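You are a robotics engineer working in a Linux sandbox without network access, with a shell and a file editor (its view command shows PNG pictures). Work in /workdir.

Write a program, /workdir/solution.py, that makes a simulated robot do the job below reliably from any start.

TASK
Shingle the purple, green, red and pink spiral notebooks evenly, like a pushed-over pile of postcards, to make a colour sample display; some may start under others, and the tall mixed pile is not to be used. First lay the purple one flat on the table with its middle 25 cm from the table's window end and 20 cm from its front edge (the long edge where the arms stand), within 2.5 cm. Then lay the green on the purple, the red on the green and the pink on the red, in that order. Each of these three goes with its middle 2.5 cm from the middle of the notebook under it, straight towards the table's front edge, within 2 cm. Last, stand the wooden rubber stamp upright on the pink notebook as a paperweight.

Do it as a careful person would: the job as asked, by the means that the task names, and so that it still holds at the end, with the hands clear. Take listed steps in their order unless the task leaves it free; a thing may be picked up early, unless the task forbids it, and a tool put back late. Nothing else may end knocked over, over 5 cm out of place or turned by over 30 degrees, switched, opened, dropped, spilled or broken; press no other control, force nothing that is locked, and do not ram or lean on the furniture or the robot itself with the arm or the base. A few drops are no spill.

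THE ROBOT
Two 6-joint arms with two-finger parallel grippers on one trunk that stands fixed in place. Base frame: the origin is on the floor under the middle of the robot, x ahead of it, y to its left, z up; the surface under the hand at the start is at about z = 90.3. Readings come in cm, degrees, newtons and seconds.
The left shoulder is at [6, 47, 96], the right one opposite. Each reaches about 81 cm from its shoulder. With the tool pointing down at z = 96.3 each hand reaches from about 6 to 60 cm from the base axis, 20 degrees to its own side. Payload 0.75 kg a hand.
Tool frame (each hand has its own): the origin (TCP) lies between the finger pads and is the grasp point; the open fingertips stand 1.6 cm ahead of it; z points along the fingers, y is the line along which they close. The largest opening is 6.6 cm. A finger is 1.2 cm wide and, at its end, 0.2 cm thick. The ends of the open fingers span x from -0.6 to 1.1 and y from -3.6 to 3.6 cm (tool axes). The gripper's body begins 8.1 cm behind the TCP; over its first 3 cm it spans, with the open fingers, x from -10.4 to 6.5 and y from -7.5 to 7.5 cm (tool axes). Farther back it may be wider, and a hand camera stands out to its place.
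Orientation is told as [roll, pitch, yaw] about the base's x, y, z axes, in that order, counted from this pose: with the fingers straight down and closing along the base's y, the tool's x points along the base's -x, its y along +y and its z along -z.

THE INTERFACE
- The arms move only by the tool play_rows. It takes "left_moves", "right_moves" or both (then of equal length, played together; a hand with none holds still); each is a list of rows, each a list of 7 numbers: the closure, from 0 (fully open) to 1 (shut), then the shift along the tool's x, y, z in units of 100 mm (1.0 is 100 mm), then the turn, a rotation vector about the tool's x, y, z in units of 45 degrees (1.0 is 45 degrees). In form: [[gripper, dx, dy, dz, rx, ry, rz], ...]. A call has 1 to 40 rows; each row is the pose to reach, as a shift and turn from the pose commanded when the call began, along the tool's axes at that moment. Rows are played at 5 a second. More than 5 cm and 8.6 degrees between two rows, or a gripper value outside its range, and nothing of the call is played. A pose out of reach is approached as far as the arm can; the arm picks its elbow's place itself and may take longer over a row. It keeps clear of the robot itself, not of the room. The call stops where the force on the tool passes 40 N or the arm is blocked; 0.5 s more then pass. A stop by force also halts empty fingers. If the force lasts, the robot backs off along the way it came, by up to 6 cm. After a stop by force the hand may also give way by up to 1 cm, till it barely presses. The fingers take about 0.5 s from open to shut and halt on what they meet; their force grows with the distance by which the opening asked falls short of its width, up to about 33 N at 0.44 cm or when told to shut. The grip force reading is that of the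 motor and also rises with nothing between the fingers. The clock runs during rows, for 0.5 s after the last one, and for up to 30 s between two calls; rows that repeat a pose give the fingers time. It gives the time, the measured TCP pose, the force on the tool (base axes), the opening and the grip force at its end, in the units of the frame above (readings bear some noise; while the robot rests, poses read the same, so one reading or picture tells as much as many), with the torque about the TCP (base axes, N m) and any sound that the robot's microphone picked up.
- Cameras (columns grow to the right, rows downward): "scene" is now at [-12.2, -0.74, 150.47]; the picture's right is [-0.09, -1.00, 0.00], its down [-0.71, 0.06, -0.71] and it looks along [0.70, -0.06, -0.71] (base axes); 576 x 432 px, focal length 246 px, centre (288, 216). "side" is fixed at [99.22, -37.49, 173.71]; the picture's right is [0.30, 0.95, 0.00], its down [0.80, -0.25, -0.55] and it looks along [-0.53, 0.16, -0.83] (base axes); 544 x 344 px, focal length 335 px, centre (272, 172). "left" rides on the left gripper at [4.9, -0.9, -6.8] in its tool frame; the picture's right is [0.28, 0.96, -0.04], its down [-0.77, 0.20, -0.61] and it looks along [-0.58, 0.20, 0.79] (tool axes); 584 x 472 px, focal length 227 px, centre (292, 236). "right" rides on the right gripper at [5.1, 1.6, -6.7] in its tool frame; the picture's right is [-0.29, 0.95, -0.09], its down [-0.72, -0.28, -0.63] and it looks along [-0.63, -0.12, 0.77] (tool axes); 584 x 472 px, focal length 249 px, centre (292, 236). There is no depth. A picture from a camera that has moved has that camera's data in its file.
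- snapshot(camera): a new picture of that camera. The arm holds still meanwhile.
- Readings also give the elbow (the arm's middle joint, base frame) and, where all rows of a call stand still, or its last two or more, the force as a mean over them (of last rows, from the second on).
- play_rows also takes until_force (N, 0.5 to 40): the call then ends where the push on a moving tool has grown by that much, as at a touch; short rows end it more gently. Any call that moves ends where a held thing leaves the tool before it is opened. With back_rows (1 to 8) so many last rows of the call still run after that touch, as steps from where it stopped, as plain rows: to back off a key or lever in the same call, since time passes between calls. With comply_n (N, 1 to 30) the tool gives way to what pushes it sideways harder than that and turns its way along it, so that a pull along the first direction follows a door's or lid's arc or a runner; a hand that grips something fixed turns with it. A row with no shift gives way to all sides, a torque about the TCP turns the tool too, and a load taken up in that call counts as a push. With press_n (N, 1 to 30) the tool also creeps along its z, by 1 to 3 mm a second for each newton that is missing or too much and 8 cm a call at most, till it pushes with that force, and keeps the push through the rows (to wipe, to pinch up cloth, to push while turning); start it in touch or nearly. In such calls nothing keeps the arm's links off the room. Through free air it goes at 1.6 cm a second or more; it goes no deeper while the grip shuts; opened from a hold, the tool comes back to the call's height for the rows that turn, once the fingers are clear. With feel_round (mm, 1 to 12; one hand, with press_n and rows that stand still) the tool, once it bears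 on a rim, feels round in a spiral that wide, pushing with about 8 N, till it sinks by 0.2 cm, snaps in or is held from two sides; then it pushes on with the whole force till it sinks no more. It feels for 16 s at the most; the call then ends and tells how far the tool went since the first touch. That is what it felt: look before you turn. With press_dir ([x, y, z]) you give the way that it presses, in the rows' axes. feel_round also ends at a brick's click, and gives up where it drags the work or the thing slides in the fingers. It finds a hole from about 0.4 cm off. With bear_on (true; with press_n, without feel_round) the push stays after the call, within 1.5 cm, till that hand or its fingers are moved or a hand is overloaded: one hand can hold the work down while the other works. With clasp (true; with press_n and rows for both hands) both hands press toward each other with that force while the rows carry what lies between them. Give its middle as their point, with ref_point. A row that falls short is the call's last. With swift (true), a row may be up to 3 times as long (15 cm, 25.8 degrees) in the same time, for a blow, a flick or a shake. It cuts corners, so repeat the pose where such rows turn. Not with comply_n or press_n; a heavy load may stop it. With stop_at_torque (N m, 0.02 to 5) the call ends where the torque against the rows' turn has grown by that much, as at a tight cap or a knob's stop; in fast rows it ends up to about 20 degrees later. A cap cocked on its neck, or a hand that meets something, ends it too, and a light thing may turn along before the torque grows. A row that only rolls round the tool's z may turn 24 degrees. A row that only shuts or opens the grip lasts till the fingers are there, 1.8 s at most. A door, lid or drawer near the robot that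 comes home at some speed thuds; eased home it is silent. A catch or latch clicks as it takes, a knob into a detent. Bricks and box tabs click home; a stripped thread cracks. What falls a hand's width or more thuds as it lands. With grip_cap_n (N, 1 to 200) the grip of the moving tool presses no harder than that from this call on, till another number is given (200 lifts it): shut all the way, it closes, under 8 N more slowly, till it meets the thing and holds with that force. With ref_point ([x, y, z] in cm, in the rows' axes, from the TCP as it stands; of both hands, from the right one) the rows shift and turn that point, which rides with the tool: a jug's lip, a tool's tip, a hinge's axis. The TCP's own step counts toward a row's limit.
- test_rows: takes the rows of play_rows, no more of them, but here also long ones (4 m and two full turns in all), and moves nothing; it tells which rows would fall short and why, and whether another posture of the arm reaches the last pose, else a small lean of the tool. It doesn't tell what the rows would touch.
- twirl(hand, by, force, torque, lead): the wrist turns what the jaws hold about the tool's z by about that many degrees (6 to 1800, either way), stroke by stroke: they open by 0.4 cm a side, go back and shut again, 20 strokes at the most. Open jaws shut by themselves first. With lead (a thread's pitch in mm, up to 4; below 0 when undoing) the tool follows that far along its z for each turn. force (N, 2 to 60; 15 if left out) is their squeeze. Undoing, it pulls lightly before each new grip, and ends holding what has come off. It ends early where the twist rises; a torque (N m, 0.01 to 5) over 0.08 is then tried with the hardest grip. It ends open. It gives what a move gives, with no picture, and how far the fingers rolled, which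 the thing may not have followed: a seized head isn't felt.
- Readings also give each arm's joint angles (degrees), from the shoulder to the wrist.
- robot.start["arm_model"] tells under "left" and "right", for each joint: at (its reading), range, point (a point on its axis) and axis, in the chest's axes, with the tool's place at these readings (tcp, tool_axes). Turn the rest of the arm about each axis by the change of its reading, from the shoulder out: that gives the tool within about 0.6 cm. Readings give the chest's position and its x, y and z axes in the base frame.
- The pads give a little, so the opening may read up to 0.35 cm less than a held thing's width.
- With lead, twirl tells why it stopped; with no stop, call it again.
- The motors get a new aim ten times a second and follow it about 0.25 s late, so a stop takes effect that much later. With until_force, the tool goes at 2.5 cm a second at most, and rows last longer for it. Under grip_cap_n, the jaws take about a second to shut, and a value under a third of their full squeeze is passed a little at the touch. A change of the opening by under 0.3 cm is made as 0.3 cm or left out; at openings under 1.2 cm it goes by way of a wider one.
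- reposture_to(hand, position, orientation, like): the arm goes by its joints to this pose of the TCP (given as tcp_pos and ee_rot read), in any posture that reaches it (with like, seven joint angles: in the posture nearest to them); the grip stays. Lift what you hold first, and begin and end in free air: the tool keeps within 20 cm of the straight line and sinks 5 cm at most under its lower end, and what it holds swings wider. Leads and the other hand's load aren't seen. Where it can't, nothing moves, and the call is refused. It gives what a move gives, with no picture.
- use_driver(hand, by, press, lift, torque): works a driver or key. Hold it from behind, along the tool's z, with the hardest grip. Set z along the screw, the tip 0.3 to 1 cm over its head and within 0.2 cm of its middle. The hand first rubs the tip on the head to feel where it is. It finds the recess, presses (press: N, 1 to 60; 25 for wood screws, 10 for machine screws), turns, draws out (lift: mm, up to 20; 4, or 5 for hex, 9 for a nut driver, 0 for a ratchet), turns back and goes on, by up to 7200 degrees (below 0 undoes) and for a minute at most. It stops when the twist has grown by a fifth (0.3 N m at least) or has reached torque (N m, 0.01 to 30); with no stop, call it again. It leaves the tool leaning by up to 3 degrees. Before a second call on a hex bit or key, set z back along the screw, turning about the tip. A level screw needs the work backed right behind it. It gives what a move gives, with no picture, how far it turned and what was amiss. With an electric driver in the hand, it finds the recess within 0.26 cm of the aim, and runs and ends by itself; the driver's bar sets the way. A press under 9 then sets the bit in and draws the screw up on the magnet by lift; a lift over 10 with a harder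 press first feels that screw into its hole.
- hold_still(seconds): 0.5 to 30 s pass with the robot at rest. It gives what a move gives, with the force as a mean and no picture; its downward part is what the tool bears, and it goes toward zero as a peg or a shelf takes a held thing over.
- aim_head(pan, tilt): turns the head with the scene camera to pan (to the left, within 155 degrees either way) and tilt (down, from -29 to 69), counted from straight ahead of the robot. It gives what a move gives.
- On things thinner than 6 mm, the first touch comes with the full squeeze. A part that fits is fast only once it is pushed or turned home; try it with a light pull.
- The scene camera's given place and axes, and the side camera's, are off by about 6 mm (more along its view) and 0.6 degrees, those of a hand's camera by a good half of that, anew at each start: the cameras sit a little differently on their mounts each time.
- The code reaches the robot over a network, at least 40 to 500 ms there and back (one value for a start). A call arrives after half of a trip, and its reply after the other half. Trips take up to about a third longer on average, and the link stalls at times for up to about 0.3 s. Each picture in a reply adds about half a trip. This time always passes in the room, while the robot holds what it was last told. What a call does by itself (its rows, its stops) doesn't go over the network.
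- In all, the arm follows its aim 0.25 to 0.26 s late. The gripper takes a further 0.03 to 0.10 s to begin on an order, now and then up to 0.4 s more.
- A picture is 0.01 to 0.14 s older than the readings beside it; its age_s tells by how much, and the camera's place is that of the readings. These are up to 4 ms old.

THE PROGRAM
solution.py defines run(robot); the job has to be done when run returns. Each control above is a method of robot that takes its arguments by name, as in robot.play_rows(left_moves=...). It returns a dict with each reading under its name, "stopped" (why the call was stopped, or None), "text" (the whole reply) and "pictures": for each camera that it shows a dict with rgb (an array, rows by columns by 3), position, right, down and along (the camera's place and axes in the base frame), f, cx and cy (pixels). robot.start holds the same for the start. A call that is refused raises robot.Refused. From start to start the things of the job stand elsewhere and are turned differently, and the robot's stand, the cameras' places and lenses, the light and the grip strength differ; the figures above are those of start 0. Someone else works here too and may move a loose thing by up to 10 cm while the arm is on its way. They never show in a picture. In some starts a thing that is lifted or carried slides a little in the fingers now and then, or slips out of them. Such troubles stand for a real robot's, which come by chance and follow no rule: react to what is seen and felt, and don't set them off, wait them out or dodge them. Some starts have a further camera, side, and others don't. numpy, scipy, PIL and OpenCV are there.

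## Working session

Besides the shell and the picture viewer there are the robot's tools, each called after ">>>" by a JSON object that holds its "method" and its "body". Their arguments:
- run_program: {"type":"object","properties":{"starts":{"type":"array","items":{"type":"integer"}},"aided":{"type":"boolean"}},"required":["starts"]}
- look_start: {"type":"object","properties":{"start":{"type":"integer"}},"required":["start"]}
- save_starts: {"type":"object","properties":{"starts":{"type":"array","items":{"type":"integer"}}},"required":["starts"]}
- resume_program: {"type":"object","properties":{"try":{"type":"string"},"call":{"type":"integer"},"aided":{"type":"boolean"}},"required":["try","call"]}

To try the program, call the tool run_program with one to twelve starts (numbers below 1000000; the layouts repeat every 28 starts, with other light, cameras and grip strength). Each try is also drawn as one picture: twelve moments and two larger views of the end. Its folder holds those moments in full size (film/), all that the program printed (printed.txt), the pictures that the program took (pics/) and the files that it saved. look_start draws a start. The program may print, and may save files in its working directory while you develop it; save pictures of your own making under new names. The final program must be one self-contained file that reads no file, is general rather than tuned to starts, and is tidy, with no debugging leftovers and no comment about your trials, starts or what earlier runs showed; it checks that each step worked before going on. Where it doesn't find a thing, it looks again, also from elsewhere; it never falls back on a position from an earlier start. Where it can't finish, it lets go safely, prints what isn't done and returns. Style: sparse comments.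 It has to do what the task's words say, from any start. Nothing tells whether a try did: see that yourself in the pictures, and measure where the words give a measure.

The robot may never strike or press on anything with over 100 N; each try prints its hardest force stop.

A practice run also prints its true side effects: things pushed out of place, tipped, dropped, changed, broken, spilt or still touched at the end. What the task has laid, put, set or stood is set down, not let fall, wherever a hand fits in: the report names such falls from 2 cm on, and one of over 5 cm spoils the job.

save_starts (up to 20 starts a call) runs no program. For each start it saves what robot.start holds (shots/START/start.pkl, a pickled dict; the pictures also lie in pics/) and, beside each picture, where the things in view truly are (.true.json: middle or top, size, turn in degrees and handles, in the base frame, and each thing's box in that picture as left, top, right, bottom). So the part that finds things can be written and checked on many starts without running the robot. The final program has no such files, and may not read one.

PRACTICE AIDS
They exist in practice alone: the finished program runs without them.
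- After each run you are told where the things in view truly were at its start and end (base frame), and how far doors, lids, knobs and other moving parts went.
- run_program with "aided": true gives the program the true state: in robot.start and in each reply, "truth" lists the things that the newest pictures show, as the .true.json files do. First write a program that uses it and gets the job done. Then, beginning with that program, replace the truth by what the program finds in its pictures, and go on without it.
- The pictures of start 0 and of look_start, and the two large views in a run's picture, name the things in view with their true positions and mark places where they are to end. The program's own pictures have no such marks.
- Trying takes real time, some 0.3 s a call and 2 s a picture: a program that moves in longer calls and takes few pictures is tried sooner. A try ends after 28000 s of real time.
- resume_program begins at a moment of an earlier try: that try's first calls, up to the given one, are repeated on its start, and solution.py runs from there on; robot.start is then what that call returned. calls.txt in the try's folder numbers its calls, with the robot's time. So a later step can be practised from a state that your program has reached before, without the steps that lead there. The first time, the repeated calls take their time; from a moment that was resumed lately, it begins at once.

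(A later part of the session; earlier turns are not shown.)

>>> {"method": "run_program", "body": {"starts": [523,524,525], "aided": true}}

```text
start 523: the program ran to its end; ended at 1448 s after 1123 calls; force stops 0; side effects: none; picture: runs/034_start523/film.png
truly, at the start (base frame, cm): spiral notebook middle [36.6, -25.4, 90.8], turned -94.0 degrees; packing table window end top [53.6, -13.5, 89.7], turned -94.0 degrees; spiral notebook middle [38.1, -25.5, 90.0], turned -94.0 degrees; spiral notebook middle [38.7, 1.5, 90.8], turned -94.0 degrees; spiral notebook middle [40.3, 1.7, 90.0], turned -94.0 degrees; rubber stamp middle [66.2, -37.1, 93.6], turned 8.0 degrees; notebook cover middle [38.8, 1.7, 91.2], turned to -0.0 degrees (shut 0.0, open 185.0); notebook cover middle [40.3, 1.6, 90.4], turned to -0.0 degrees (shut 0.0, open 185.0); notebook cover middle [36.7, -25.2, 91.2], turned to -0.0 degrees (shut 0.0, open 185.0); notebook cover middle [38.2, -25.4, 90.4], turned to -0.0 degrees (shut 0.0, open 185.0); tape reel middle [38.7, -59.0, 97.0], turned to 0.1 degrees (shut 0.0, open 360.0); wire nippers middle [57.8, -47.1, 90.2], turned -122.0 degrees; nipper handle middle [54.6, -49.7, 90.2], turned to -0.0 degrees (shut 0.0, open 16.0); tape dispenser middle [36.7, -58.8, 94.3], turned -95.0 degrees; notebook cover middle [59.5, -63.5, 94.4], turned to -0.0 degrees (shut 0.0, open 185.0); spiral notebook middle [59.5, -63.3, 94.0], turned -88.0 degrees
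truly, at the end (base frame, cm): spiral notebook middle [46.6, -13.3, 90.0], turned -93.0 degrees; packing table window end top [53.6, -13.5, 89.7], turned -94.0 degrees; spiral notebook middle [45.0, -13.9, 90.8], turned -95.0 degrees; spiral notebook middle [43.2, -14.0, 91.6], turned -95.0 degrees; spiral notebook middle [33.7, -17.6, 91.3], turned -170.0 degrees; rubber stamp middle [66.2, -37.1, 93.6], turned 8.0 degrees; tape end middle [33.4, -58.5, 100.2], its own corners [[29.1, -57.0, 98.5], [28.9, -59.3, 98.5], [37.6, -60.1, 102.2], [37.8, -57.7, 102.2]], 100% lying open; tape reel middle [38.7, -59.0, 97.0], turned to 0.1 degrees (shut 0.0, open 360.0); tape dispenser middle [36.7, -58.8, 94.3], turned -95.0 degrees; notebook cover middle [33.4, -17.7, 91.6], turned to -0.0 degrees (shut 0.0, open 185.0); nipper handle middle [54.6, -49.7, 90.2], turned to -0.0 degrees (shut 0.0, open 16.0); wire nippers middle [57.8, -47.1, 90.2], turned -122.0 degrees; notebook cover middle [43.2, -13.8, 92.0], turned to -0.0 degrees (shut 0.0, open 185.0); notebook cover middle [45.0, -13.8, 91.2], turned to -0.0 degrees (shut 0.0, open 185.0); notebook cover middle [59.5, -63.5, 94.4], turned to -0.0 degrees (shut 0.0, open 185.0); spiral notebook middle [59.5, -63.3, 94.0], turned -88.0 degrees
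truly, parts that move: notebook cover turns from 0 (shut) to 185 (open) degrees: -0 at the start, -0 to -0 on the way, -0 at the end; notebook cover turns from 0 (shut) to 185 (open) degrees: -0 at the start, -0 to -0 on the way, -0 at the end; notebook cover turns from 0 (shut) to 185 (open) degrees: -0 at the start, -0 to -0 on the way, -0 at the end; notebook cover turns from 0 (shut) to 185 (open) degrees: -0 at the start, -0 to -0 on the way, -0 at the end; tape reel turns from 0 (shut) to 360 (open) degrees: 0.1 at the start, 0.1 to 0.1 on the way, 0.1 at the end; nipper handle turns from 0 (shut) to 16 (open) degrees: -0 at the start, -0 to -0 on the way, -0 at the end; notebook cover turns from 0 (shut) to 185 (open) degrees: -0 at the start, -0 to -0 on the way, -0 at the end; notebook cover turns from 0 (shut) to 185 (open) degrees: -0 at the start, -0 to -0 on the way, -0 at the end
Setback: the right arm stopped: out of reach
Setback: the pink notebook is not under the fingers
Setback: the pink notebook is not under the fingers
Setback: the pink notebook is not under the fingers
Setback: the pink notebook is not under the fingers
Setback: the pink notebook is not under the fingers
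Setback: the pink notebook is not under the fingers
Setback: the pink notebook is not under the fingers
Setback: the pink notebook is not under the fingers
Setback: the pink notebook is not under the fingers
Setback: the pink notebook is not under the fingers
Setback: the pink notebook is not under the fingers
Setback: the pink notebook is not under the fingers
Not done: laying the pink notebook, standing the stamp on top.

start 524: the program ran to its end; ended at 687 s after 440 calls; force stops 0; side effects: notebook red on the floor; notebook pink on the floor; picture: runs/034_start524/film.png
truly, at the start (base frame, cm): spiral notebook middle [39.2, -16.2, 90.2], turned -97.0 degrees; packing table window end top [56.7, -5.0, 89.1], turned -97.0 degrees; spiral notebook middle [40.7, -16.4, 89.4], turned -97.0 degrees; spiral notebook middle [42.5, 10.6, 90.2], turned -97.0 degrees; spiral notebook middle [44.0, 10.8, 89.4], turned -97.0 degrees; rubber stamp middle [60.8, -12.8, 93.0], turned -157.0 degrees; notebook cover middle [39.3, -16.0, 90.6], turned to -0.0 degrees (shut 0.0, open 185.0); notebook cover middle [40.7, -16.2, 89.8], turned to -0.0 degrees (shut 0.0, open 185.0); notebook cover middle [42.5, 10.8, 90.6], turned to -0.0 degrees (shut 0.0, open 185.0); notebook cover middle [44.0, 10.6, 89.8], turned to -0.0 degrees (shut 0.0, open 185.0); tape reel middle [39.9, -49.8, 96.4], turned to 0.1 degrees (shut 0.0, open 360.0); tape dispenser middle [37.9, -49.5, 93.7], turned -97.0 degrees; nipper handle middle [62.0, -43.8, 89.6], turned to -0.0 degrees (shut 0.0, open 16.0); wire nippers middle [66.0, -42.5, 89.6], turned -142.0 degrees; spiral notebook middle [60.4, -55.0, 93.4], turned -91.0 degrees; notebook cover middle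 [60.4, -55.2, 93.8], turned to -0.0 degrees (shut 0.0, open 185.0)
truly, at the end (base frame, cm): spiral notebook middle [48.6, -4.0, 89.4], turned -97.0 degrees; packing table window end top [56.7, -5.0, 89.1], turned -97.0 degrees; spiral notebook middle [33.2, 9.8, 89.4], turned -96.0 degrees; spiral notebook middle [50.8, 16.2, -0.6], turned -93.0 degrees; spiral notebook middle [27.4, 25.4, -0.6], turned 50.0 degrees; rubber stamp middle [60.8, -12.8, 93.0], turned -157.0 degrees; notebook cover middle [33.2, 9.9, 89.8], turned to -0.0 degrees (shut 0.0, open 185.0); notebook cover middle [48.7, -3.9, 89.8], turned to -0.0 degrees (shut 0.0, open 185.0)
truly, parts that move: notebook cover turns from 0 (shut) to 185 (open) degrees: -0 at the start, -0 to -0 on the way, -0 at the end; notebook cover turns from 0 (shut) to 185 (open) degrees: -0 at the start, -0 to -0 on the way, -0 at the end; notebook cover turns from 0 (shut) to 185 (open) degrees: -0 at the start, -0 to -0 on the way, -0 at the end; notebook cover turns from 0 (shut) to 185 (open) degrees: -0 at the start, -0 to -0 on the way, -0 at the end; tape reel turns from 0 (shut) to 360 (open) degrees: 0.1 at the start, 0.1 to 0.1 on the way, 0.1 at the end; nipper handle turns from 0 (shut) to 16 (open) degrees: -0 at the start, -0 to -0 on the way, -0 at the end; notebook cover turns from 0 (shut) to 185 (open) degrees: -0 at the start, -0 to -0 on the way, -0 at the end; notebook cover turns from 0 (shut) to 185 (open) degrees: -0 at the start, -0 to -0 on the way, -0 at the end
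Setback: the right arm stopped: out of reach
Setback: the green notebook is not under the fingers
Setback: the green notebook is not under the fingers
Setback: the green notebook is not under the fingers
Setback: the green notebook is not under the fingers
Setback: the right arm stopped: out of reach
Setback: the right arm stopped: out of reach
Setback: the right arm stopped: out of reach
Setback: the right arm stopped: out of reach
Setback: the right arm stopped: out of reach
Setback: the right arm stopped: out of reach
Setback: the right arm stopped: out of reach
Setback: the right arm stopped: out of reach
Not done: laying the green notebook, laying the red notebook, laying the pink notebook, standing the stamp on top.

start 525: the program ran to its end; ended at 738 s after 505 calls; force stops 0; side effects: none; picture: runs/034_start525/film.png
truly, at the start (base frame, cm): spiral notebook middle [31.7, -15.9, 90.4], turned -86.0 degrees; packing table window end top [46.7, -1.5, 89.3], turned -86.0 degrees; spiral notebook middle [33.2, -15.8, 89.6], turned -86.0 degrees; spiral notebook middle [29.7, 11.0, 90.4], turned -86.0 degrees; spiral notebook middle [31.1, 11.5, 89.6], turned -86.0 degrees; rubber stamp middle [52.2, 2.5, 93.2], turned 131.0 degrees; notebook cover middle [31.7, -15.7, 90.8], turned to -0.0 degrees (shut 0.0, open 185.0); notebook cover middle [29.7, 11.2, 90.8], turned to -0.0 degrees (shut 0.0, open 185.0); notebook cover middle [33.2, -15.6, 90.0], turned to -0.0 degrees (shut 0.0, open 185.0); notebook cover middle [31.2, 11.3, 90.0], turned to -0.0 degrees (shut 0.0, open 185.0); wire nippers middle [55.7, -32.2, 89.8], turned -73.0 degrees; tape reel middle [38.9, -48.7, 96.6], turned to 0.1 degrees (shut 0.0, open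 360.0); nipper handle middle [55.5, -36.3, 89.8], turned to -0.0 degrees (shut 0.0, open 16.0); tape dispenser middle [36.9, -48.9, 93.9], turned -86.0 degrees; marker pen middle [67.8, -15.0, 90.2], turned -63.0 degrees
truly, at the end (base frame, cm): spiral notebook middle [39.3, -2.3, 89.6], turned -81.0 degrees; packing table window end top [46.7, -1.5, 89.3], turned -86.0 degrees; spiral notebook middle [37.2, -2.7, 90.4], turned -83.0 degrees; spiral notebook middle [35.1, -3.2, 91.2], turned -82.0 degrees; spiral notebook middle [32.8, -2.8, 92.0], turned -86.0 degrees; rubber stamp middle [34.3, -2.5, 96.4], turned 114.0 degrees; tape end middle [33.6, -49.1, 99.8], its own corners [[29.1, -48.2, 98.1], [29.3, -50.6, 98.1], [37.9, -50.0, 101.8], [37.8, -47.6, 101.8]], 100% lying open; tape reel middle [38.9, -48.7, 96.6], turned to 0.1 degrees (shut 0.0, open 360.0); tape dispenser middle [36.9, -48.9, 93.9], turned -86.0 degrees; nipper handle middle [55.5, -36.3, 89.8], turned to -0.0 degrees (shut 0.0, open 16.0); wire nippers middle [55.7, -32.2, 89.8], turned -73.0 degrees; notebook cover middle [60.1, -50.0, 94.0], turned to -0.0 degrees (shut 0.0, open 185.0); spiral notebook middle [60.1, -49.8, 93.6], turned -79.0 degrees; notebook cover middle [60.0, -50.5, 93.2], turned to -0.0 degrees (shut 0.0, open 185.0); spiral notebook middle [60.0, -50.6, 92.8], turned -79.0 degrees; notebook cover middle [58.8, -56.7, 94.8], turned to -0.0 degrees (shut 0.0, open 185.0)
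truly, parts that move: notebook cover turns from 0 (shut) to 185 (open) degrees: -0 at the start, -0 to -0 on the way, -0 at the end; notebook cover turns from 0 (shut) to 185 (open) degrees: -0 at the start, -0 to -0 on the way, -0 at the end; notebook cover turns from 0 (shut) to 185 (open) degrees: -0 at the start, -0 to -0 on the way, -0 at the end; notebook cover turns from 0 (shut) to 185 (open) degrees: -0 at the start, -0 to -0 on the way, -0 at the end; tape reel turns from 0 (shut) to 360 (open) degrees: 0.1 at the start, 0.1 to 0.1 on the way, 0.1 at the end; nipper handle turns from 0 (shut) to 16 (open) degrees: -0 at the start, -0 to -0 on the way, -0 at the end; notebook cover turns from 0 (shut) to 185 (open) degrees: -0 at the start, -0 to -0 on the way, -0 at the end; notebook cover turns from 0 (shut) to 185 (open) degrees: -0 at the start, -0 to -0 on the way, -0 at the end
Setback: the right arm stopped: out of reach
Done.
```

```bash
cd /workdir/dev; cat > lg.sh <<'E'
#!/bin/bash
# lg.sh rundir-prefix [from] [to] [extra regex]
for d in /workdir/runs/$1*; do echo "== $(basename $d)"; grep -E "truth|PART|SWUNG|TROUBLE|LOST|SOUND|STOPPED|TWIST${4:+|$4}" $d/notes.txt | awk -v f=${2:-0} -v t=${3:-9999} '$1>=f && $1<=t' | tr -s ' ' | sed -E 's/^([0-9]+) [0-9]+s (truth )?/\1 /; s/\[ /[/g; s/ \]/]/g; s/ t0//g; s/ F \[.*\] open/ o/; s/ \[[01]\.[0-9]* [01]\.[0-9]* [01]\.[0-9]* [01]\.[0-9 .]*\] err.*//; s/([0-9]\.[0-9])[0-9]/\1/g; s/PART (.)[a-z]* \[[^]]*\] [^ ]*/PART\1/; s/SWUNG (.).* o/SWUNG\1 /' | cut -c1-130 | paste -sd'|'; done
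E
./lg.sh 034
```

```text
== 034_start523
0 s[12. -38.2 1.1] y0 s[13.5 -38.2 0.3] y0 s[12. -11.2 1.1] y0 s[13.6 -10.9 0.3] y0 r[42.4 -47.5 3.9] y-78|19 s[10.6 -38.5 1.1] y0 s[13.1 -38.2 0.3] y0|30 s[8.9 -38.7 1.1] y0|41 s[2.9 -38.8 1.1] y-1 s[7. -38.4 0.3] y-1|56 TWIST vandal purple [11.1 -27.6 0.8] 35.1|58 s[11.5 -27.5 0.3] y37 s[6.5 -38.7 0.3] y3|58 PARTT [-1.5 1.9 0.]|82 PARTF [-1.5 1.9 0.]|92 s[10.3 -26.1 0.3] y37|102 s[3. -24.6 0.3] y37|111 SWUNGr  0.6|116 s[2.7 -24.7 0.3] y-1|128 s[3.6 -25.1 4.3] y-1 t10|142 s[20.8 -25.7 0.3] y3|152 s[2.9 -38.8 0.3] y2|167 s[2.6 -38.4 0.3] y43|181 TWIST vandal green [21.1 -21.7 1.6] 64.3|183 s[22.4 -22. 1.1] y71|183 PARTT [3.4 9.9 0.]|226 s[25.2 -14.1 0.3] y71|226 PARTF [0.7 2.3 0.]|235 s[26. -12. 0.3] y71|249 s[20.6 -30.5 0.3] y-41 s[35.3 -31.2 0.3] y57|259 s[2.9 -30.6 0.3] y-41|269 SWUNGr  0.6|275 s[3.5 -30.1 0.3] y0|285 s[2.9 -30.7 0.3] y0|295 s[3.1 -25.7 4.9] y0 t10|308 s[20.9 -25.5 0.3] y1|322 s[29.4 -37.9 0.3] y58|334 s[3.1 -41. 0.3] y58|338 TROUBLE the right arm stopped: out of reach|349 SWUNGr  0.6|356 s[2.8 -41. 0.3] y14|369 s[4.3 -25.7 4.6] y-1 t9|383 s[18.7 -25.7 1.1] y1|394 s[11.5 -11.3 1.1] y0 s[13.2 -10.9 0.3] y0|404 s[9.1 -11.6 1.1] y-1|415 s[3.3 -11.8 1.1] y-1 s[7.3 -11.1 0.3] y-1|432 TWIST vandal red [19.6 -29.7 2.4] 35.3|434 s[20. -29.3 1.9] y36 t14|434 PARTT [4.5 -7.7 -0.]|473 s[19.3 -26.3 1.1] y0 s[22.2 -35.5 0.3] y17|473 PARTF [0.9 -2.8 -0.]|483 s[22.6 -38.1 0.3] y17|493 s[3. -38.2 0.3] y13|503 s[3.7 -26.7 5.6] y-1 t9|517 s[17.2 -26.5 1.9] y-1|519 r[42.4 -47.5 3.9] y-78|530 s[2.9 -11.4 0.3] y-1|554 s[1. -10.8 0.3] y-44|571 TWIST vandal pink [8. -29.5 3.2] -45.5|573 s[8.4 -30.9 1.7] y-78 t21|573 PARTT [0.9 -7.9 0.]|609 PARTF [0.9 -7.9 0.]|614 track LOST pink [7.4 -30.9 2.] 276.9|614 TROUBLE the pink notebook is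 not under the fingers|617 PARTT [0.9 -7.9 0.]|655 PARTF [0.9 -7.9 0.]|661 track LOST pink [7.4 -30.9 2.] 276.7|661 TROUBLE the pink notebook is not under the fingers|664 PARTT [1.1 -8.4 0.]|702 PARTF [1.3 -8.3 0.]|709 track LOST pink [7.4 -30.9 2.] 279.1|709 TROUBLE the pink notebook is not under the fingers|712 PARTT [0.9 -7.9 0.]|748 PARTF [1.0 -7.9 0.]|754 track LOST pink [7.4 -30.9 2.] 277.3|754 TROUBLE the pink notebook is not under the fingers|757 PARTT [1.0 -7.9 0.]|794 PARTF [1. -7.9 0.]|799 track LOST pink [7.4 -30.8 2.] 277.2|799 TROUBLE the pink notebook is not under the fingers|802 PARTT [0.9 -7.9 0.]|839 PARTF [1.0 -7.9 0.]|844 s[17.5 -26.4 1.9] y-1|844 track LOST pink [7.4 -30.8 2.] 277.3|844 TROUBLE the pink notebook is not under the fingers|847 PARTT [1.1 -7.9 0.]|884 PARTF [1.1 -7.9 0.]|889 track LOST pink [7.4 -30.9 2.] 278.4|889 TROUBLE the pink notebook is not under the fingers|892 PARTT [1.0 -7.9 0.]|928 PARTF [1.0 -7.9 0.]|933 track LOST pink [7.4 -30.9 2.] 277.2|933 TROUBLE the pink notebook is not under the fingers|936 PARTT [1.1 -7.9 0.]|975 PARTF [1.1 -7.9 0.]|980 track LOST pink [7.4 -30.8 2.] 278.3|980 TROUBLE the pink notebook is not under the fingers|983 PARTT [1.2 -7.9 0.]|1023 PARTF [1.1 -7.9 0.]|1030 s[19.5 -26.1 1.1] y-1 s[8.4 -30.7 1.6] y-76 t20|1030 track LOST pink [7.4 -30.8 2.] 278.0|1030 TROUBLE the pink notebook is not under the fingers|1033 PARTT [1.2 -7.9 0.]|1070 PARTF [1.2 -7.9 0.]|1076 track LOST pink [7.4 -30.8 2.] 278.7|1076 TROUBLE the pink notebook is not under the fingers|1079 PARTT [1.2 -7.9 0.]|1116 PARTF [1.3 -8.3 0.]|1121 track LOST pink [7.4 -30.8 2.] 279.2|1121 TROUBLE the pink notebook is not under the fingers
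== 034_start524
0 s[12. -38.3 1.1] y0 s[13.5 -38.3 0.3] y0 s[12. -11.3 1.1] y0 s[13.5 -10.9 0.3] y0 r[33. -32.2 3.9] y-60|19 s[9.3 -38.6 1.1] y0 s[10.9 -38.6 0.3] y0|29 s[7. -39.1 1.1] y0 s[8.6 -39.1 0.3] y0|39 s[4.6 -39.5 1.1] y0 s[6.8 -39.1 0.3] y0|51 s[2.3 -39.8 1.1] y0 s[5. -39.1 0.3] y0|67 TWIST vandal purple [15.4 -26.6 0.8] 34.6|69 s[15.6 -25.9 0.3] y36|79 s[2.6 -26.3 0.3] y36|86 SWUNGr  0.7|93 s[3. -26.7 0.3] y1|103 s[4.5 -25.1 5.6] y2 t11|117 s[19.7 -25.2 0.3] y2|128 s[2.6 -39.3 0.3] y0|141 s[2.6 -39.3 0.3] y-39|154 TROUBLE the right arm stopped: out of reach|157 s[22.9 -19.8 1.1] y-55|157 PARTT [6.2 4.1 0.]|193 s[18. -25.8 0.3] y-1 s[21.5 -20.5 1.1] y-61|203 s[19.2 -24.8 0.3] y-1 s[22.2 -20.1 1.1] y-54|203 PARTF [6.9 4.9 0.]|212 s[25.6 -17.6 0.8] y-54 t8|212 PARTT [2.2 1.9 0.]|237 SOUND ['heard: thud']|242 s[26.7 -16.4 0.3] y-50|242 PARTF [1.9 1.6 0.]|251 s[20.6 -23.3 0.3] y-3 s[28. -14.9 0.3] y-43|261 s[19.5 -25.1 0.3] y-2|272 track LOST green [28.2 -15.1 0.8] 316.1|272 TROUBLE the green notebook is not under the fingers|275 s[26. -13.7 0.3] y-43 s[11.1 -11.1 1.1] y0 s[12.5 -10.7 0.3] y0|287 s[28.6 -13.9 0.3] y-42|294 track LOST green [28.8 -14.1 0.8] 317.0|294 TROUBLE the green notebook is not under the fingers|297 s[26.2 -12.5 0.3] y-43|305 track LOST green [26.4 -12.6 0.8] 316.3|305 TROUBLE the green notebook is not under the fingers|308 s[24.3 -11.4 0.3] y-42 s[9.5 -10.7 1.1] y4 s[10.9 -10.3 0.3] y4|316 track LOST green [24.6 -11.5 0.8] 317.5|316 TROUBLE the green notebook is not under the fingers|319 s[22.7 -10.4 0.3] y-42 s[8. -10.4 1.1] y8 s[9.2 -9.9 0.3] y8|331 s[26.5 -11.9 0.3] y-41|339 SOUND ['heard: thud, thud, thud']|342 s[17.3 -30. 0.3] y13 s[2.7 -22.2 0.3] y-34 s[19.6 -4.7 -89.7] y4 s[-4.8 1.6 -89.7] y-33|348 r[33. -32.2 3.9] y-60|352 s[2.8 -12.9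 0.3] y-34|362 s[2.4 -30.4 0.3] y11|372 s[3.3 -24.9 5.6] y2 t10|386 s[19.8 -25. 0.3] y0|395 SWUNGl  0.7|401 s[2.9 -13.2 0.3] y1|403 TROUBLE the right arm stopped: out of reach|408 TROUBLE the right arm stopped: out of reach|413 TROUBLE the right arm stopped: out of reach|418 TROUBLE the right arm stopped: out of reach|423 TROUBLE the right arm stopped: out of reach|428 TROUBLE the right arm stopped: out of reach|433 TROUBLE the right arm stopped: out of reach|438 TROUBLE the right arm stopped: out of reach
== 034_start525
0 s[12. -38.2 1.1] y-0 s[13.5 -38.3 0.3] y-0 s[12. -11.3 1.1] y-0 s[13.4 -10.9 0.3] y-0 r[33.8 -21.4 3.9] y37|20 s[9.5 -38.7 1.1] y-0 s[11.1 -38.6 0.3] y-0|31 s[7.2 -39.1 1.1] y-0 s[8.8 -39.1 0.3] y-0|43 s[5.3 -39.4 1.1] y1 s[8.4 -39.5 0.3] y-0|51 s[6.7 -38.8 1.1] y-0 s[9. -39.4 0.3] y1|55 s[2.5 -39.4 1.1] y-2 s[4.9 -40.2 0.3] y-1|72 TWIST vandal purple [10.5 -26.9 0.8] 33.0|74 s[11.3 -26.2 0.3] y36|84 s[2.5 -26.4 0.3] y37|93 SWUNGr  0.7|99 s[2.8 -26.4 0.3] y-1|114 s[3.5 -25.1 5.] y1 t11|128 s[20.6 -25.3 0.3] y5|138 s[2.4 -40.6 0.3] y-2|153 s[2.7 -40.5 0.3] y39|169 TWIST vandal green [20.9 -32.6 1.6] 59.7|171 s[21. -33.5 0.8] y55 t4|171 PARTT [-3.8 -5.2 -0.]|207 s[19.3 -36.8 0.3] y64|207 PARTF [-1.1 -2.2 -0.]|216 s[17.8 -39.5 0.3] y63|227 s[2.7 -39.9 0.3] y63|237 SWUNGr  0.7|244 s[3. -39.7 0.3] y17|252 SWUNGr  0.7|258 s[2.6 -39.5 0.3] y1|271 s[3.7 -25.9 4.9] y-1 t10|284 s[18.4 -25.5 1.1] y3|293 s[9.7 -11. 1.1] y-0 s[11.2 -10.6 0.3] y-0|303 s[7.2 -10.6 1.1] y1 s[8.8 -10.2 0.3] y1|314 s[4.7 -10.2 1.1] y1 s[6.4 -9.9 0.3] y1|325 s[2.5 -9.9 1.1] y2 s[4.2 -9.4 0.3] y1|342 TWIST vandal red [12.1 -28.9 2.4] -33.8|344 s[10.9 -29.5 1.6] y-34 t19|344 PARTT [-3.1 -4.5 -0.]|379 s[8.9 -31.8 0.3] y-52|379 PARTF [-1.5 -1.2 -0.]|388 s[7.5 -32.5 0.3] y-52|398 s[2.5 -32.8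 0.3] y-53|406 SWUNGr  0.7|412 s[2.3 -32.7 0.3] y-8|425 s[3.2 -25.4 6.4] y-0 t10|439 s[16.3 -25.8 1.9] y4|446 r[33.8 -21.4 3.9] y37|450 s[2.4 -9. 0.3] y2|451 TROUBLE the right arm stopped: out of reach|465 s[3.6 -25.6 6.9] y-0 t10|478 s[13.9 -25.2 2.7] y-0|497 r[15.4 -24.2 9.8] y21 t1|505 r[15.6 -25.1 7.1] y20
```

```bash
cd /workdir/dev; wc -l p1.py p2.py p3.py; cat p3.py
```

```text
  464 p1.py
  246 p2.py
  539 p3.py
 1249 total
from p2 import *  #DEV


@dataclass
class Pinch:
    """A grip this deep on a notebook's near end; twist and offset tell how the notebook sits in it."""
    arm: Arm
    depth: float
    twist: float = 0.0
    offset: tuple = (0.0, 0.0, 0.0)

    def pose(self, place, height, tilt, opening=0.0):
        """The notebook's near edge at this height above where it lies at this place."""
        edge = (place.near_edge - self.offset) * [1, 1, 0] + height * Z
        tip = edge + self.depth * tool_axes(tilt, place.skew)[:, 2]
        return self.arm.pinching(tip, tilt, place.skew - self.twist, opening)

    def clearing(self, place, height, tilt, opening=0.0):
        """As pose, but with the far edge at this height."""
        return self.pose(place, height + LENGTH * np.sin(np.radians(tilt)), tilt, opening)

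    def vantage(self, book, yaw):
        """Before the notebook, far enough aside for the camera to see all of it."""
        pose = Pose(book.top + turn(yaw * Z) @ [-11, 0, 8.3], tool_axes(25, yaw, 90 * self.arm.side))
        margin = self.arm.camera_at(pose).project(book.edges())[..., 1].min()
        return pose.shifted(np.clip((50 - margin) / 24, -1.0, 3.0) * pose.axes[:, 0])

    def take(self, book):
        arm, level = self.arm, book.top[2] - THICK
        under = self.pose(book, level - 1.0, 12, 5.0)
        arm.settle(under.shifted(-3 * book.ahead), within=0.5, pace=2.5)
        arm.settle(under, pace=1.0)
        state(arm, "under")  #DEV
        # The hand rises as the jaws shut, so that the upper finger never levers the notebook.
        arm.move(self.pose(book, level + 2.6, 12, 1.6), self.pose(book, level + 3.0, 12), pace=0.7, pause=1)
        state(arm, "shut")  #DEV
        if not 0.3 < arm.pose.opening < 1.1:
            self.put_back(book)
            raise Trouble(f"the pinch missed the {book.colour} notebook")

    def put_back(self, place):
        """Let go of a notebook whose near end stands out over the front edge."""
        arm, level = self.arm, place.top[2] - THICK
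        under = self.pose(place, level - 1.0, 12, 5.0)
        arm.settle(self.pose(place, level + 3.3, 12), pace=1.0, within=0.4)
        arm.settle(self.pose(place, level + 2.6, 12, 1.6), under, pace=0.5, within=0.4)
        arm.move(under.shifted(-5 * place.ahead), pace=1.0)

    def measure(self, view, book):
        pose = self.arm.pose
        along, lever = pose.axes[:, 2], LENGTH / 2 - self.depth
        yaw, slope = np.degrees([np.arctan2(along[1], along[0]), -np.arcsin(along[2])])
        held = book.squared_at(pose.tip + lever * along + THICK / 2 * Z)
        found = track_book(view, replace(held, slope=slope))
        seen(view, found or held, "held" if found else "held LOST")  #DEV
        if found: note("resid", self.arm.name, found.top - held.top, found.skew - yaw)  #DEV
        if found:
            self.twist = found.skew - yaw if abs(found.skew - yaw) > 3 else 0.0
            self.offset = tuple(0.7 * (found.top - held.top - lever * np.sin(np.radians(self.twist)) * Y))
            if self.twist: note("TWIST", self.twist)  #DEV

    def let_down(self, place):
        """Rest the far edge first, then lower the near edge on the opening lower finger."""
        arm, level = self.arm, place.top[2] - THICK
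        arm.creep(replace(arm.pose, opening=0.0), self.clearing(place, level + 1.7, 25), pace=3.0)
        arm.settle(self.clearing(place, level + 0.6, 25), pace=1.0, within=0.3)
        state(arm, "down")  #DEV
        if not arm.holding:
            raise Trouble(f"the {place.colour} notebook slipped")
        lowered = self.pose(place, max(level - 0.3, 0.8 + 0.7 * self.depth), 45, OPEN)
        arm.move(self.clearing(place, level + 0.3, 25, 1.6), lowered, pace=0.35)
        arm.move(lowered.shifted(-(self.depth + 1.5) * X), pace=0.5)
        arm.move(lowered.shifted(-6 * X + 4 * Z))


@dataclass
class KnobGrip:
    """A grip on the stamp's knob with the fingers tilted this much."""
    arm: Arm
    tilt: float

    def pose(self, foot, opening=0.0):
        return self.arm.pointing(foot + KNOB_HEIGHT * Z, self.tilt, opening, [0.1, 0, -0.5])

    def take(self, foot):
        """Close in on the stamp by the hand's camera and grip it; returns where it stands."""
        arm, floor = self.arm, foot[2]
        for standoff, leeway in (7.0, 4.0), (0.0, 1.8):
            pose = self.pose(foot, OPEN)
            arm.settle(pose.shifted(-standoff * pose.axes[:, 2]), within=0.4, pace=2.0)
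            view = arm.look()
            found = find_stamp(view, floor, square(foot, leeway + 1), doubt=0.4)
            note("stamp", found, find_stamp.score, *find_stamp.info[:2])  #DEV
            draw(view, find_stamp.info[2])  #DEV
            if found is None or norm(found - foot) > leeway:
                raise Lost("the stamp is not where it was")
            foot = found
        arm.settle(self.pose(foot, OPEN), within=0.25)
        arm.move(self.pose(foot), pace=0.5, pause=1)
        state(arm, "stamp shut")  #DEV
        if not arm.holding:
            arm.let_go()
            raise Trouble("the grip missed the stamp")
        return foot

    def hover(self, foot, height):
        """Lift the stamp to this height and bring it over this place."""
        arm, pose = self.arm, self.pose(foot + (height - foot[2]) * Z)
        rise = pose.position[2] - arm.pose.position[2]
        arm.settle(arm.pose.shifted(rise * Z, opening=0.0), pace=1.5, within=0.4)
        arm.move(pose, pace=1.5)

    def stand(self, foot):
        arm = self.arm
        arm.settle(self.pose(foot + 1.5 * Z), pace=1.5, within=0.3)
        arm.press(self.pose(foot + 0.7 * Z), pace=0.4, pause=8)
        state(arm, "stamp down")  #DEV
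        note("  dz", arm.pose.position - self.pose(foot).position)  #DEV
        if abs(arm.pose.position[2] - self.pose(foot).position[2]) > 1.3:
            raise Trouble("the stamp found no footing")
        arm.let_go()


def check_unmoved(view, book):
    seen(view, book, "unmoved" if lies_there(view, book) else "unmoved LOST")  #DEV
    if not lies_there(view, book):
        found = find_book(view, book.colour, book.top[2])
        if found and norm(found.top - book.top) > 1.2:
            raise Lost(f"the {book.colour} notebook has moved")


def lane_to(goal):
    return [goal, goal.shifted((BRINK - goal.top[0]) * X)]


def clearance(book, tops, obstacles):
    """The least gap to the obstacles, up to 2 cm, with the notebook at each of these points."""
    gaps = [replace(book, top=tops).gap_to(other) for other in obstacles]
    return np.min([*gaps, np.full(tops.shape[:-1], 2.0)], axis=0)


def free_places(book, obstacles):
    """The points along the front edge where the notebook has room."""
    tops = np.array([[book.brink, y, book.top[2]] for y in np.arange(-58.0, -6.0, 0.2)])
    gaps = clearance(book, tops, obstacles)
    return tops[gaps >= min(1.5, gaps.max())]


def next_stop(book, obstacles, places):
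    """The best of these places to slide the notebook to, or a stop on the way round to it."""
    def cost(start, end):
        squeeze = np.maximum(1.5 - clearance(book, np.linspace(start, end, 16), obstacles), 0)
        return np.linalg.norm(end - start, axis=-1) * (1 + 10 * squeeze.mean(axis=0))

    stops = grid((BRINK + 0.5, 36.0, -56.0, -6.0), book.top[2], 2.0).reshape(-1, 1, 3)
    direct = cost(book.top, places)
    roundabout = (cost(book.top, stops) + cost(stops, places[::5])).min(axis=1)
    return peak(places, -direct) if direct.min() < roundabout.min() + 3 else peak(stops, -roundabout)


def way_off(book, obstacles):
    """The shortest move along or across the notebook that gets it clear and keeps it on the table."""
    moves = np.r_[-18:-1:0.5, 1:18:0.5][:, None, None] * book.axes.T[:2]
    ends = book.top + moves
    safe = (ends[..., 0] > min(book.top[0] - 0.5, 7)) & (ends[..., 1] < max(book.top[1] + 0.5, -7))
    score = 5 * clearance(book, ends, obstacles) - np.linalg.norm(moves, axis=2) - 0.3 * moves[..., 0]
    return peak(moves[safe], score[safe])


class Job:
    def __init__(self, robot):
        self.robot = robot
        self.room = Room()
        self.arms = [Arm(robot, name, self.room) for name in ("left", "right")]
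        self.carrier = None
        self.overview = None
        self.levelled = False
        self.beneath = {}
        self.laid = []
        self.nudges = 0
        self.pushed = False
        self.missed = None
        self.stamp_home = None
        self.done = False

    def head_picture(self):
        return self.robot.snapshot(camera="scene")["pictures"]["scene"]

    def look(self, picture=None):
        picture = picture or self.head_picture()
        return View(picture["rgb"], Camera.of(picture).within(*self.room.table), self.room.drift)

    def arm_for(self, *places):
        return min(self.arms, key=lambda arm: max(norm(place - arm.shoulder) for place in places))

    def survey(self):
        for pan, tilt in (0, 48), (12, 42), (-12, 54):
            self.robot.aim_head(pan=pan, tilt=tilt)
            picture = self.head_picture()
            table = find_table(picture, ROUGH_HEIGHT)
            if table:
                break
        else:
            raise Trouble("the table's corner is not to be seen")
        self.overview, self.room.table = picture, table
        view = self.look(picture)
        book = self.locate(view, "red") or self.locate(view, "pink")
        if book:
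            self.room.drift = view.drift_by(book)
        note("table", table[0], turn_of(table[1]), "drift", self.room.drift)  #DEV

    def level(self, books):
        """Take the table's height from a close look at a notebook that lies clear of the others."""
        book = max(books, key=lambda book: clearance(book, book.top, set(books) - {book}))
        arm = self.arm_for(book.top)
        error = arm.sight(book, arm.overlooking(book.top, arm.steepest(65, book.top)))
        self.room.table = find_table(self.overview, ROUGH_HEIGHT - error[2] - SAG) or self.room.table
        note("table", self.room.table[0], turn_of(self.room.table[1]))  #DEV
        self.levelled = True

    def approach(self, arm, book, vantage, flat=True):
        """Align the arm by a notebook that lies flat; a large error may also mean that this was moved."""
        if not flat:
            return arm.settle(vantage, within=0.7)
        error = arm.sight(book, vantage)
        if norm(error[:3]) > 1.3:
            check_unmoved(self.look(), book)
            arm.correct(error)
            error = arm.sight(book, vantage)
        arm.correct(error)

    def views(self, first):
        """This view, then a fresh one, then one from either hand."""
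        yield first
        yield self.look()
        for arm in self.arms:
            bearing = arm.bearing(FIRST_PLACE)
            arm.move(Pose(arm.shoulder + turn(bearing * Z) @ [28, 0, 18], tool_axes(85, bearing)))
            view = arm.look()
            arm.park()
            yield view

    def search(self, first, name, find):
        for view in self.views(first):
            found = find(view)
            if found is not None:
                return found
            note("SEARCH LOST", name)  #DEV
        raise Trouble(f"the {name} is not to be seen")

    def pile_under(self, colour):
        lower = self.beneath.get(colour)
        return [lower, *self.pile_under(lower)] if lower else []

    def locate(self, view, colour):
        return find_book(view, colour, THICK * (1 + len(self.pile_under(colour))))

    def take_stock(self, view):
        """The notebooks that show; one of these no longer counts as laid until it is checked."""
        showing = {colour: book for colour in ORDER if (book := self.locate(view, colour))}
        if not self.levelled:
            self.beneath = guess_piles(view, showing)
            note("beneath", self.beneath)  #DEV
        self.beneath = {upper: lower for upper, lower in self.beneath.items() if lower not in showing}
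        self.laid = list(takewhile(lambda book: book.colour not in showing, self.laid))
        half_hidden = {}
        for colour, book in showing.items():
            book = refit(view, book, THICK * (1 + len(self.pile_under(colour))))
            lower = self.beneath.get(colour)
            if lower:
                patch, width = bare_patch(view, lower, book, showing.values())
                untidy = width > (4.5 if patch[0] > book.top[0] + 5 else 2.2) or colour == self.missed
                if not self.still_laid(lower, book, width) and untidy:
                    half_hidden[lower] = replace(book, colour=lower, top=patch)
                    book = refit(view, book, THICK)
            showing[colour] = book
            if ORDER.index(colour) <= len(self.laid) + 1: seen(view, book, "locate")  #DEV
        return showing | half_hidden

    def still_laid(self, colour, upper, width):
        """Check a covered notebook of the display by the width that shows of it."""
        if not self.laid or self.laid[-1].colour != colour:
            return False
        offset = abs(self.laid[-1].top - upper.top - THICK * X)
        expected = min(offset[:2].max(), 2 * COVER[2])
        note("strip", colour, width, expected)  #DEV
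        if abs(max(width, 1.7) - max(expected, 1.7)) < 1.8:
            return True
        self.laid.pop()
        return False

    @property
    def next_place(self):
        """One step on; steps that came out long must not add up, or the pile tips."""
        if not self.laid:
            return FIRST_PLACE
        place = self.laid[-1].top + SHINGLE_STEP
        place[0] = max(place[0], self.laid[0].top[0] + len(self.laid) * SHINGLE_STEP[0])
        return place

    def advance(self):
        """Look at the table and do the next thing that is needed."""
        for arm in self.arms:
            arm.park()
        if self.overview is None:
            self.survey()
        view = self.look()
        if len(self.laid) == len(ORDER) and self.stamp_stands(view):
            self.done = True
            return
        loose = self.take_stock(view)
        if loose and not self.levelled:
            return self.level(list(loose.values()))
        for colour in ORDER[len(self.laid):]:
            topmost = next((upper for upper in loose if colour in self.pile_under(upper)), colour)
            book = loose.pop(topmost, None) or self.search(
                view, f"{colour} notebook", lambda view: self.locate(view, colour))
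            others = list(loose.values())
            goal = book.squared_at(self.next_place)
            if topmost != colour:
                aside = next_stop(book, [], free_places(book, others + lane_to(book) + lane_to(goal)))
                return self.fetch(view, book, book.squared_at([BRINK + 1, aside[1], THICK]), others)
            miss = goal.top - book.top
            if abs(miss[2]) > THICK / 2 or norm(miss) > 4 or abs(book.skew) > 15 or self.nudges > 4:
                return self.fetch(view, book, goal, others)
            too_long, too_far = (0.35, 1.25) if self.nudges < 2 else (0.6, 1.6)
            note("miss", book.colour, miss, book.skew)  #DEV
            if norm(miss) > too_far or (self.laid and miss[0] > too_long):
                return self.adjust(book, goal, miss[0] > too_long)
            self.laid.append(book)
        self.move_stamp(self.search(view, "upright stamp", self.locate_stamp), self.stamp_place, self.laid[-1])

    def fetch(self, view, book, goal, others):
        """Take the notebook one step nearer to being laid at the goal."""
        foot = self.locate_stamp(view)
        if self.stamp_home is None:
            self.stamp_home = foot
        elif foot is not None and norm(foot - self.stamp_home) > 4:
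            if min(place.beyond_rim(foot) for place in (book, goal, *self.laid)) < 2:
                return self.move_stamp(foot, self.stamp_home, book)
        lane = lane_to(goal)
        for other in others:
            if other.colour not in self.beneath.values() and min(map(other.gap_to, lane)) < 0.8:
                return self.bring_forward(view, other, [b for b in others + [book] if b is not other], lane)
        crowded = any(book.gap_to(other) < 0 for other in others + self.laid)
        if crowded or book.top[0] > book.brink + 0.9:
            return self.bring_forward(view, book, others)
        if abs(book.skew) > 15:
            return self.straighten(book)
        self.carry(book, goal)

    def bring_forward(self, view, book, others, reserved=()):
        """Slide the notebook towards the nearest free stretch of the front edge."""
        books, foot = others + self.laid, self.locate_stamp(view)
        obstacles = books if foot is None else [*books, Book("wood", foot, 0.0, False)]
        supports = [other for other in books if book.gap_to(other) < 0.7]
        if supports:
            return self.part(view, book, max(supports, key=lambda other: other.top[2]), obstacles)
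        way = next_stop(book, obstacles, free_places(book, [*obstacles, *reserved])) - book.top
        spot = book.top + 2 * X
        if book.top[2] > 1.5 * THICK:
            # Go in short strokes while it is not sure that the lower notebook comes along.
            patch, width = bare_patch(view, self.beneath[book.colour], book, others)
            note("patch", patch, width)  #DEV
            if width > 2.0:
                spot = patch
            else:
                way /= int(norm(way) / (4.2 - max(width, 1.0))) + 1
        self.slide(self.arm_for(book.top, FIRST_PLACE), book, spot, way)

    def slide(self, arm, book, spot, way, flat=True):
        """Press on this spot and draw the notebook along."""
        note("slide", book.colour, spot, way)  #DEV
        tilt = arm.steepest(65, spot, spot + way)
        self.approach(arm, book, arm.overlooking(book.top, tilt), flat)
        touch = arm.pointing(spot + 0.5 * Z, tilt)
        arm.touch_down(touch, pause=8 if flat else 25)
        view = self.look()
        found = track_book(view, book)
        seen(view, found or book, "track" if found else "track LOST")  #DEV
        if found is None:
            raise Lost(f"the {book.colour} notebook is not under the fingers")
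        arm.drag(touch.shifted(book.top + way - found.top))

    def part(self, view, book, support, obstacles):
        """Get a notebook off one that it may lean on: push its high end and draw its low end by turns."""
        arm = self.carrier or self.arm_for(book.top, FIRST_PLACE)
        book = refit(view, book, THICK + support.top[2] / 2)
        way = way_off(book, obstacles)
        self.pushed, self.missed = not self.pushed, None
        note("PART", self.pushed, book.top, book.skew, way)  #DEV
        if self.pushed:
            direction = way / norm(way)
            spot = book.spot_near(support.top - 20 * direction, 1.5) - 2.5 * direction
            spot[2] = support.top[2] + 0.5
            self.push(arm, book, spot, direction, norm(way) + 1, flat=False)
        else:
            spot = view.camera.behind(book.spot_near(2 * book.top - support.top, 2.5), 2 * THICK)
            spot[0] = max(spot[0], 2.0)
            self.slide(arm, book, spot, way, flat=False)

    def straighten(self, book):
        """Pinch a notebook that lies askew by its near corner and swing it round its middle."""
        arm, yaw = self.arm_for(book.top), np.clip(book.skew / 2, -22, 22)
        pinch, ahead = Pinch(arm, 1.4), turn(yaw * Z) @ X
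        # The pinch is led by where a notebook would lie that is square to the fingers.
        offset = book.spot_near(book.top - 9 * ahead, pinch.depth) + (LENGTH / 2 - pinch.depth) * ahead - book.top
        before = replace(book, top=book.top + offset, heading=yaw)
        after = replace(book, top=[BRINK + 0.3, *book.top[1:]] + turn(-2 * yaw * Z) @ offset, heading=-yaw)
        self.approach(arm, book, pinch.vantage(book, yaw))
        self.pick_up(pinch, before)
        height = max(len(self.laid), 2) * THICK + 1.0
        arm.move(*(pinch.clearing(place, height, 12) for place in (before, after)), pace=1.0)
        state(arm, "SWUNG")  #DEV
        pinch.put_back(after)

    def pick_up(self, pinch, book):
        self.missed = book.colour
        pinch.take(book)
        self.missed, self.nudges = None, 0

    def carry(self, book, goal):
        arm = self.carrier = self.arm_for(book.top, goal.top)
        pinch = Pinch(arm, 1.25 if book.top[2] > 1.5 * THICK else 1.8)
        self.approach(arm, book, pinch.vantage(book, book.skew))
        self.pick_up(pinch, book)
        height = max(goal.top[2], book.top[2], 2 * THICK) + 1.0
        raised = pinch.clearing(book.shifted(X), height, 10)
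        try:
            arm.settle(raised, within=0.6, pace=1.5)
            arm.move(pinch.clearing(lane_to(goal)[1].shifted(X), height, 10), pace=1.5)
            state(arm, "carried")  #DEV
            view = self.look()
            self.beneath.pop(book.colour, None)
            if goal.top[2] > 1.5 * THICK:
                check_unmoved(view, self.laid[-1])
                self.beneath[book.colour] = self.laid[-1].colour
            pinch.measure(view, book)
            pinch.let_down(goal.shifted(-0.1 * X))
        except Trouble:
            if arm.holding:
                arm.move(raised, pace=1.5)
                pinch.put_back(book)
            raise

    def adjust(self, book, goal, juts_out):
        """Move a notebook that lies nearly right the rest of the way."""
        self.nudges += 1
        arm, miss = self.carrier or self.arm_for(book.top), goal.top - book.top
        if not self.laid:
            return self.slide(arm, book, book.top, miss)
        way = np.sign(miss) * (X if juts_out or abs(miss[0]) > abs(miss[1]) else Y)
        spot = book.top - way * [LENGTH / 2, WIDTH / 2, 0] - 0.5 * Z
        if juts_out:
            # Its near edge may have tipped onto the table.
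            spot[2] = 0.6
        self.push(arm, book, spot, way, way @ miss + 0.15 * self.nudges, flat=miss[0] < 1.35)

    def push(self, arm, book, spot, way, distance, flat=True):
        """Push the notebook at this spot of its edge."""
        # Leaning fingers that draw towards the shoulder meet the edge before their tips do.
        lead = 1.3 if way @ (book.top - arm.shoulder) < 0 else 0.2
        tilt = arm.steepest(65, spot + 3 * Z - (lead + 2.5) * way, spot + distance * way)
        self.approach(arm, book, arm.overlooking(book.top, tilt), flat)
        start, end = (arm.pointing(spot + (along - lead) * way, tilt) for along in (-1.5, distance))
        above = start.shifted(1.2 * Z - way)
        arm.settle(above.shifted(2 * Z), above, within=0.4, pace=2.5)
        arm.creep(above, start)
        arm.creep(start, end)
        state(arm, "NUDGED")  #DEV
        note("  aim", end.tip)  #DEV
        arm.creep(end, end.shifted(2 * Z - 1.5 * way))

    @property
    def stamp_place(self):
        """On the top notebook, but also above the bottom one so that the pile cannot tip."""
        bottom, top = self.laid[0].top, self.laid[-1].top
        return top + np.clip(bottom[0] - 4.8 - top[0], 1.0, 3.0) * X

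    def locate_stamp(self, view):
        """The stamp's foot, on the display or on the table."""
        foot = find_stamp(view)
        for book in reversed(self.laid):
            if foot is not None and book.beyond_rim(view.camera.behind(foot, book.top[2])) < -0.5:
                return find_stamp(view, book.top[2], square(book.top, 9))
        return foot

    def stamp_stands(self, view):
        top = self.laid[-1]
        foot, found = self.locate_stamp(view), track_book(view, top)
        note("stands?", foot, self.stamp_place, find_stamp.score, found and found.top - top.top, track_book.share)  #DEV
        if foot is None or found is None:
            return False
        return norm(foot - self.stamp_place) < 2 and norm(found.top - top.top) < 1.2

    def move_stamp(self, foot, goal, landmark):
        note("stamp", foot, find_stamp.score, *find_stamp.info[:2])  #DEV
        arm = self.arm_for(foot, goal)
        height = len(self.laid) * THICK + 1.8
        knobs = [place + (height - place[2] + KNOB_HEIGHT) * Z for place in (foot, goal)]
        grip = KnobGrip(arm, arm.steepest(50, *knobs))
        with suppress(Lost):
            self.approach(arm, landmark, arm.overlooking(landmark.top, grip.tilt))
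        foot = grip.take(foot)
        try:
            grip.hover(goal, height)
            check_unmoved(self.look(), landmark)
            grip.stand(goal)
        except Trouble:
            if arm.holding:
                grip.hover(foot, height)
                grip.stand(foot)
            raise

    def left_undone(self):
        return [f"laying the {colour} notebook" for colour in ORDER[len(self.laid):]] + ["standing the stamp on top"]


def run(robot):
    robot = Spy(robot)  #DEV
    job = Job(robot)
    setbacks = 0
    for _ in range(MOST_STEPS):
        try:
            job.advance()
        except (Trouble, robot.Refused) as trouble:
            print(f"Setback: {trouble}")
            note("TROUBLE", str(trouble))  #DEV
            setbacks += 1
            for arm in job.arms:
                with suppress(Trouble, robot.Refused):
                    arm.withdraw()
        if job.done or setbacks > MOST_SETBACKS:
            break
    for arm in job.arms:
        with suppress(Trouble, robot.Refused):
            arm.withdraw()
    print("Done." if job.done else f"Not done: {', '.join(job.left_undone())}.")
    robot.save()  #DEV
```

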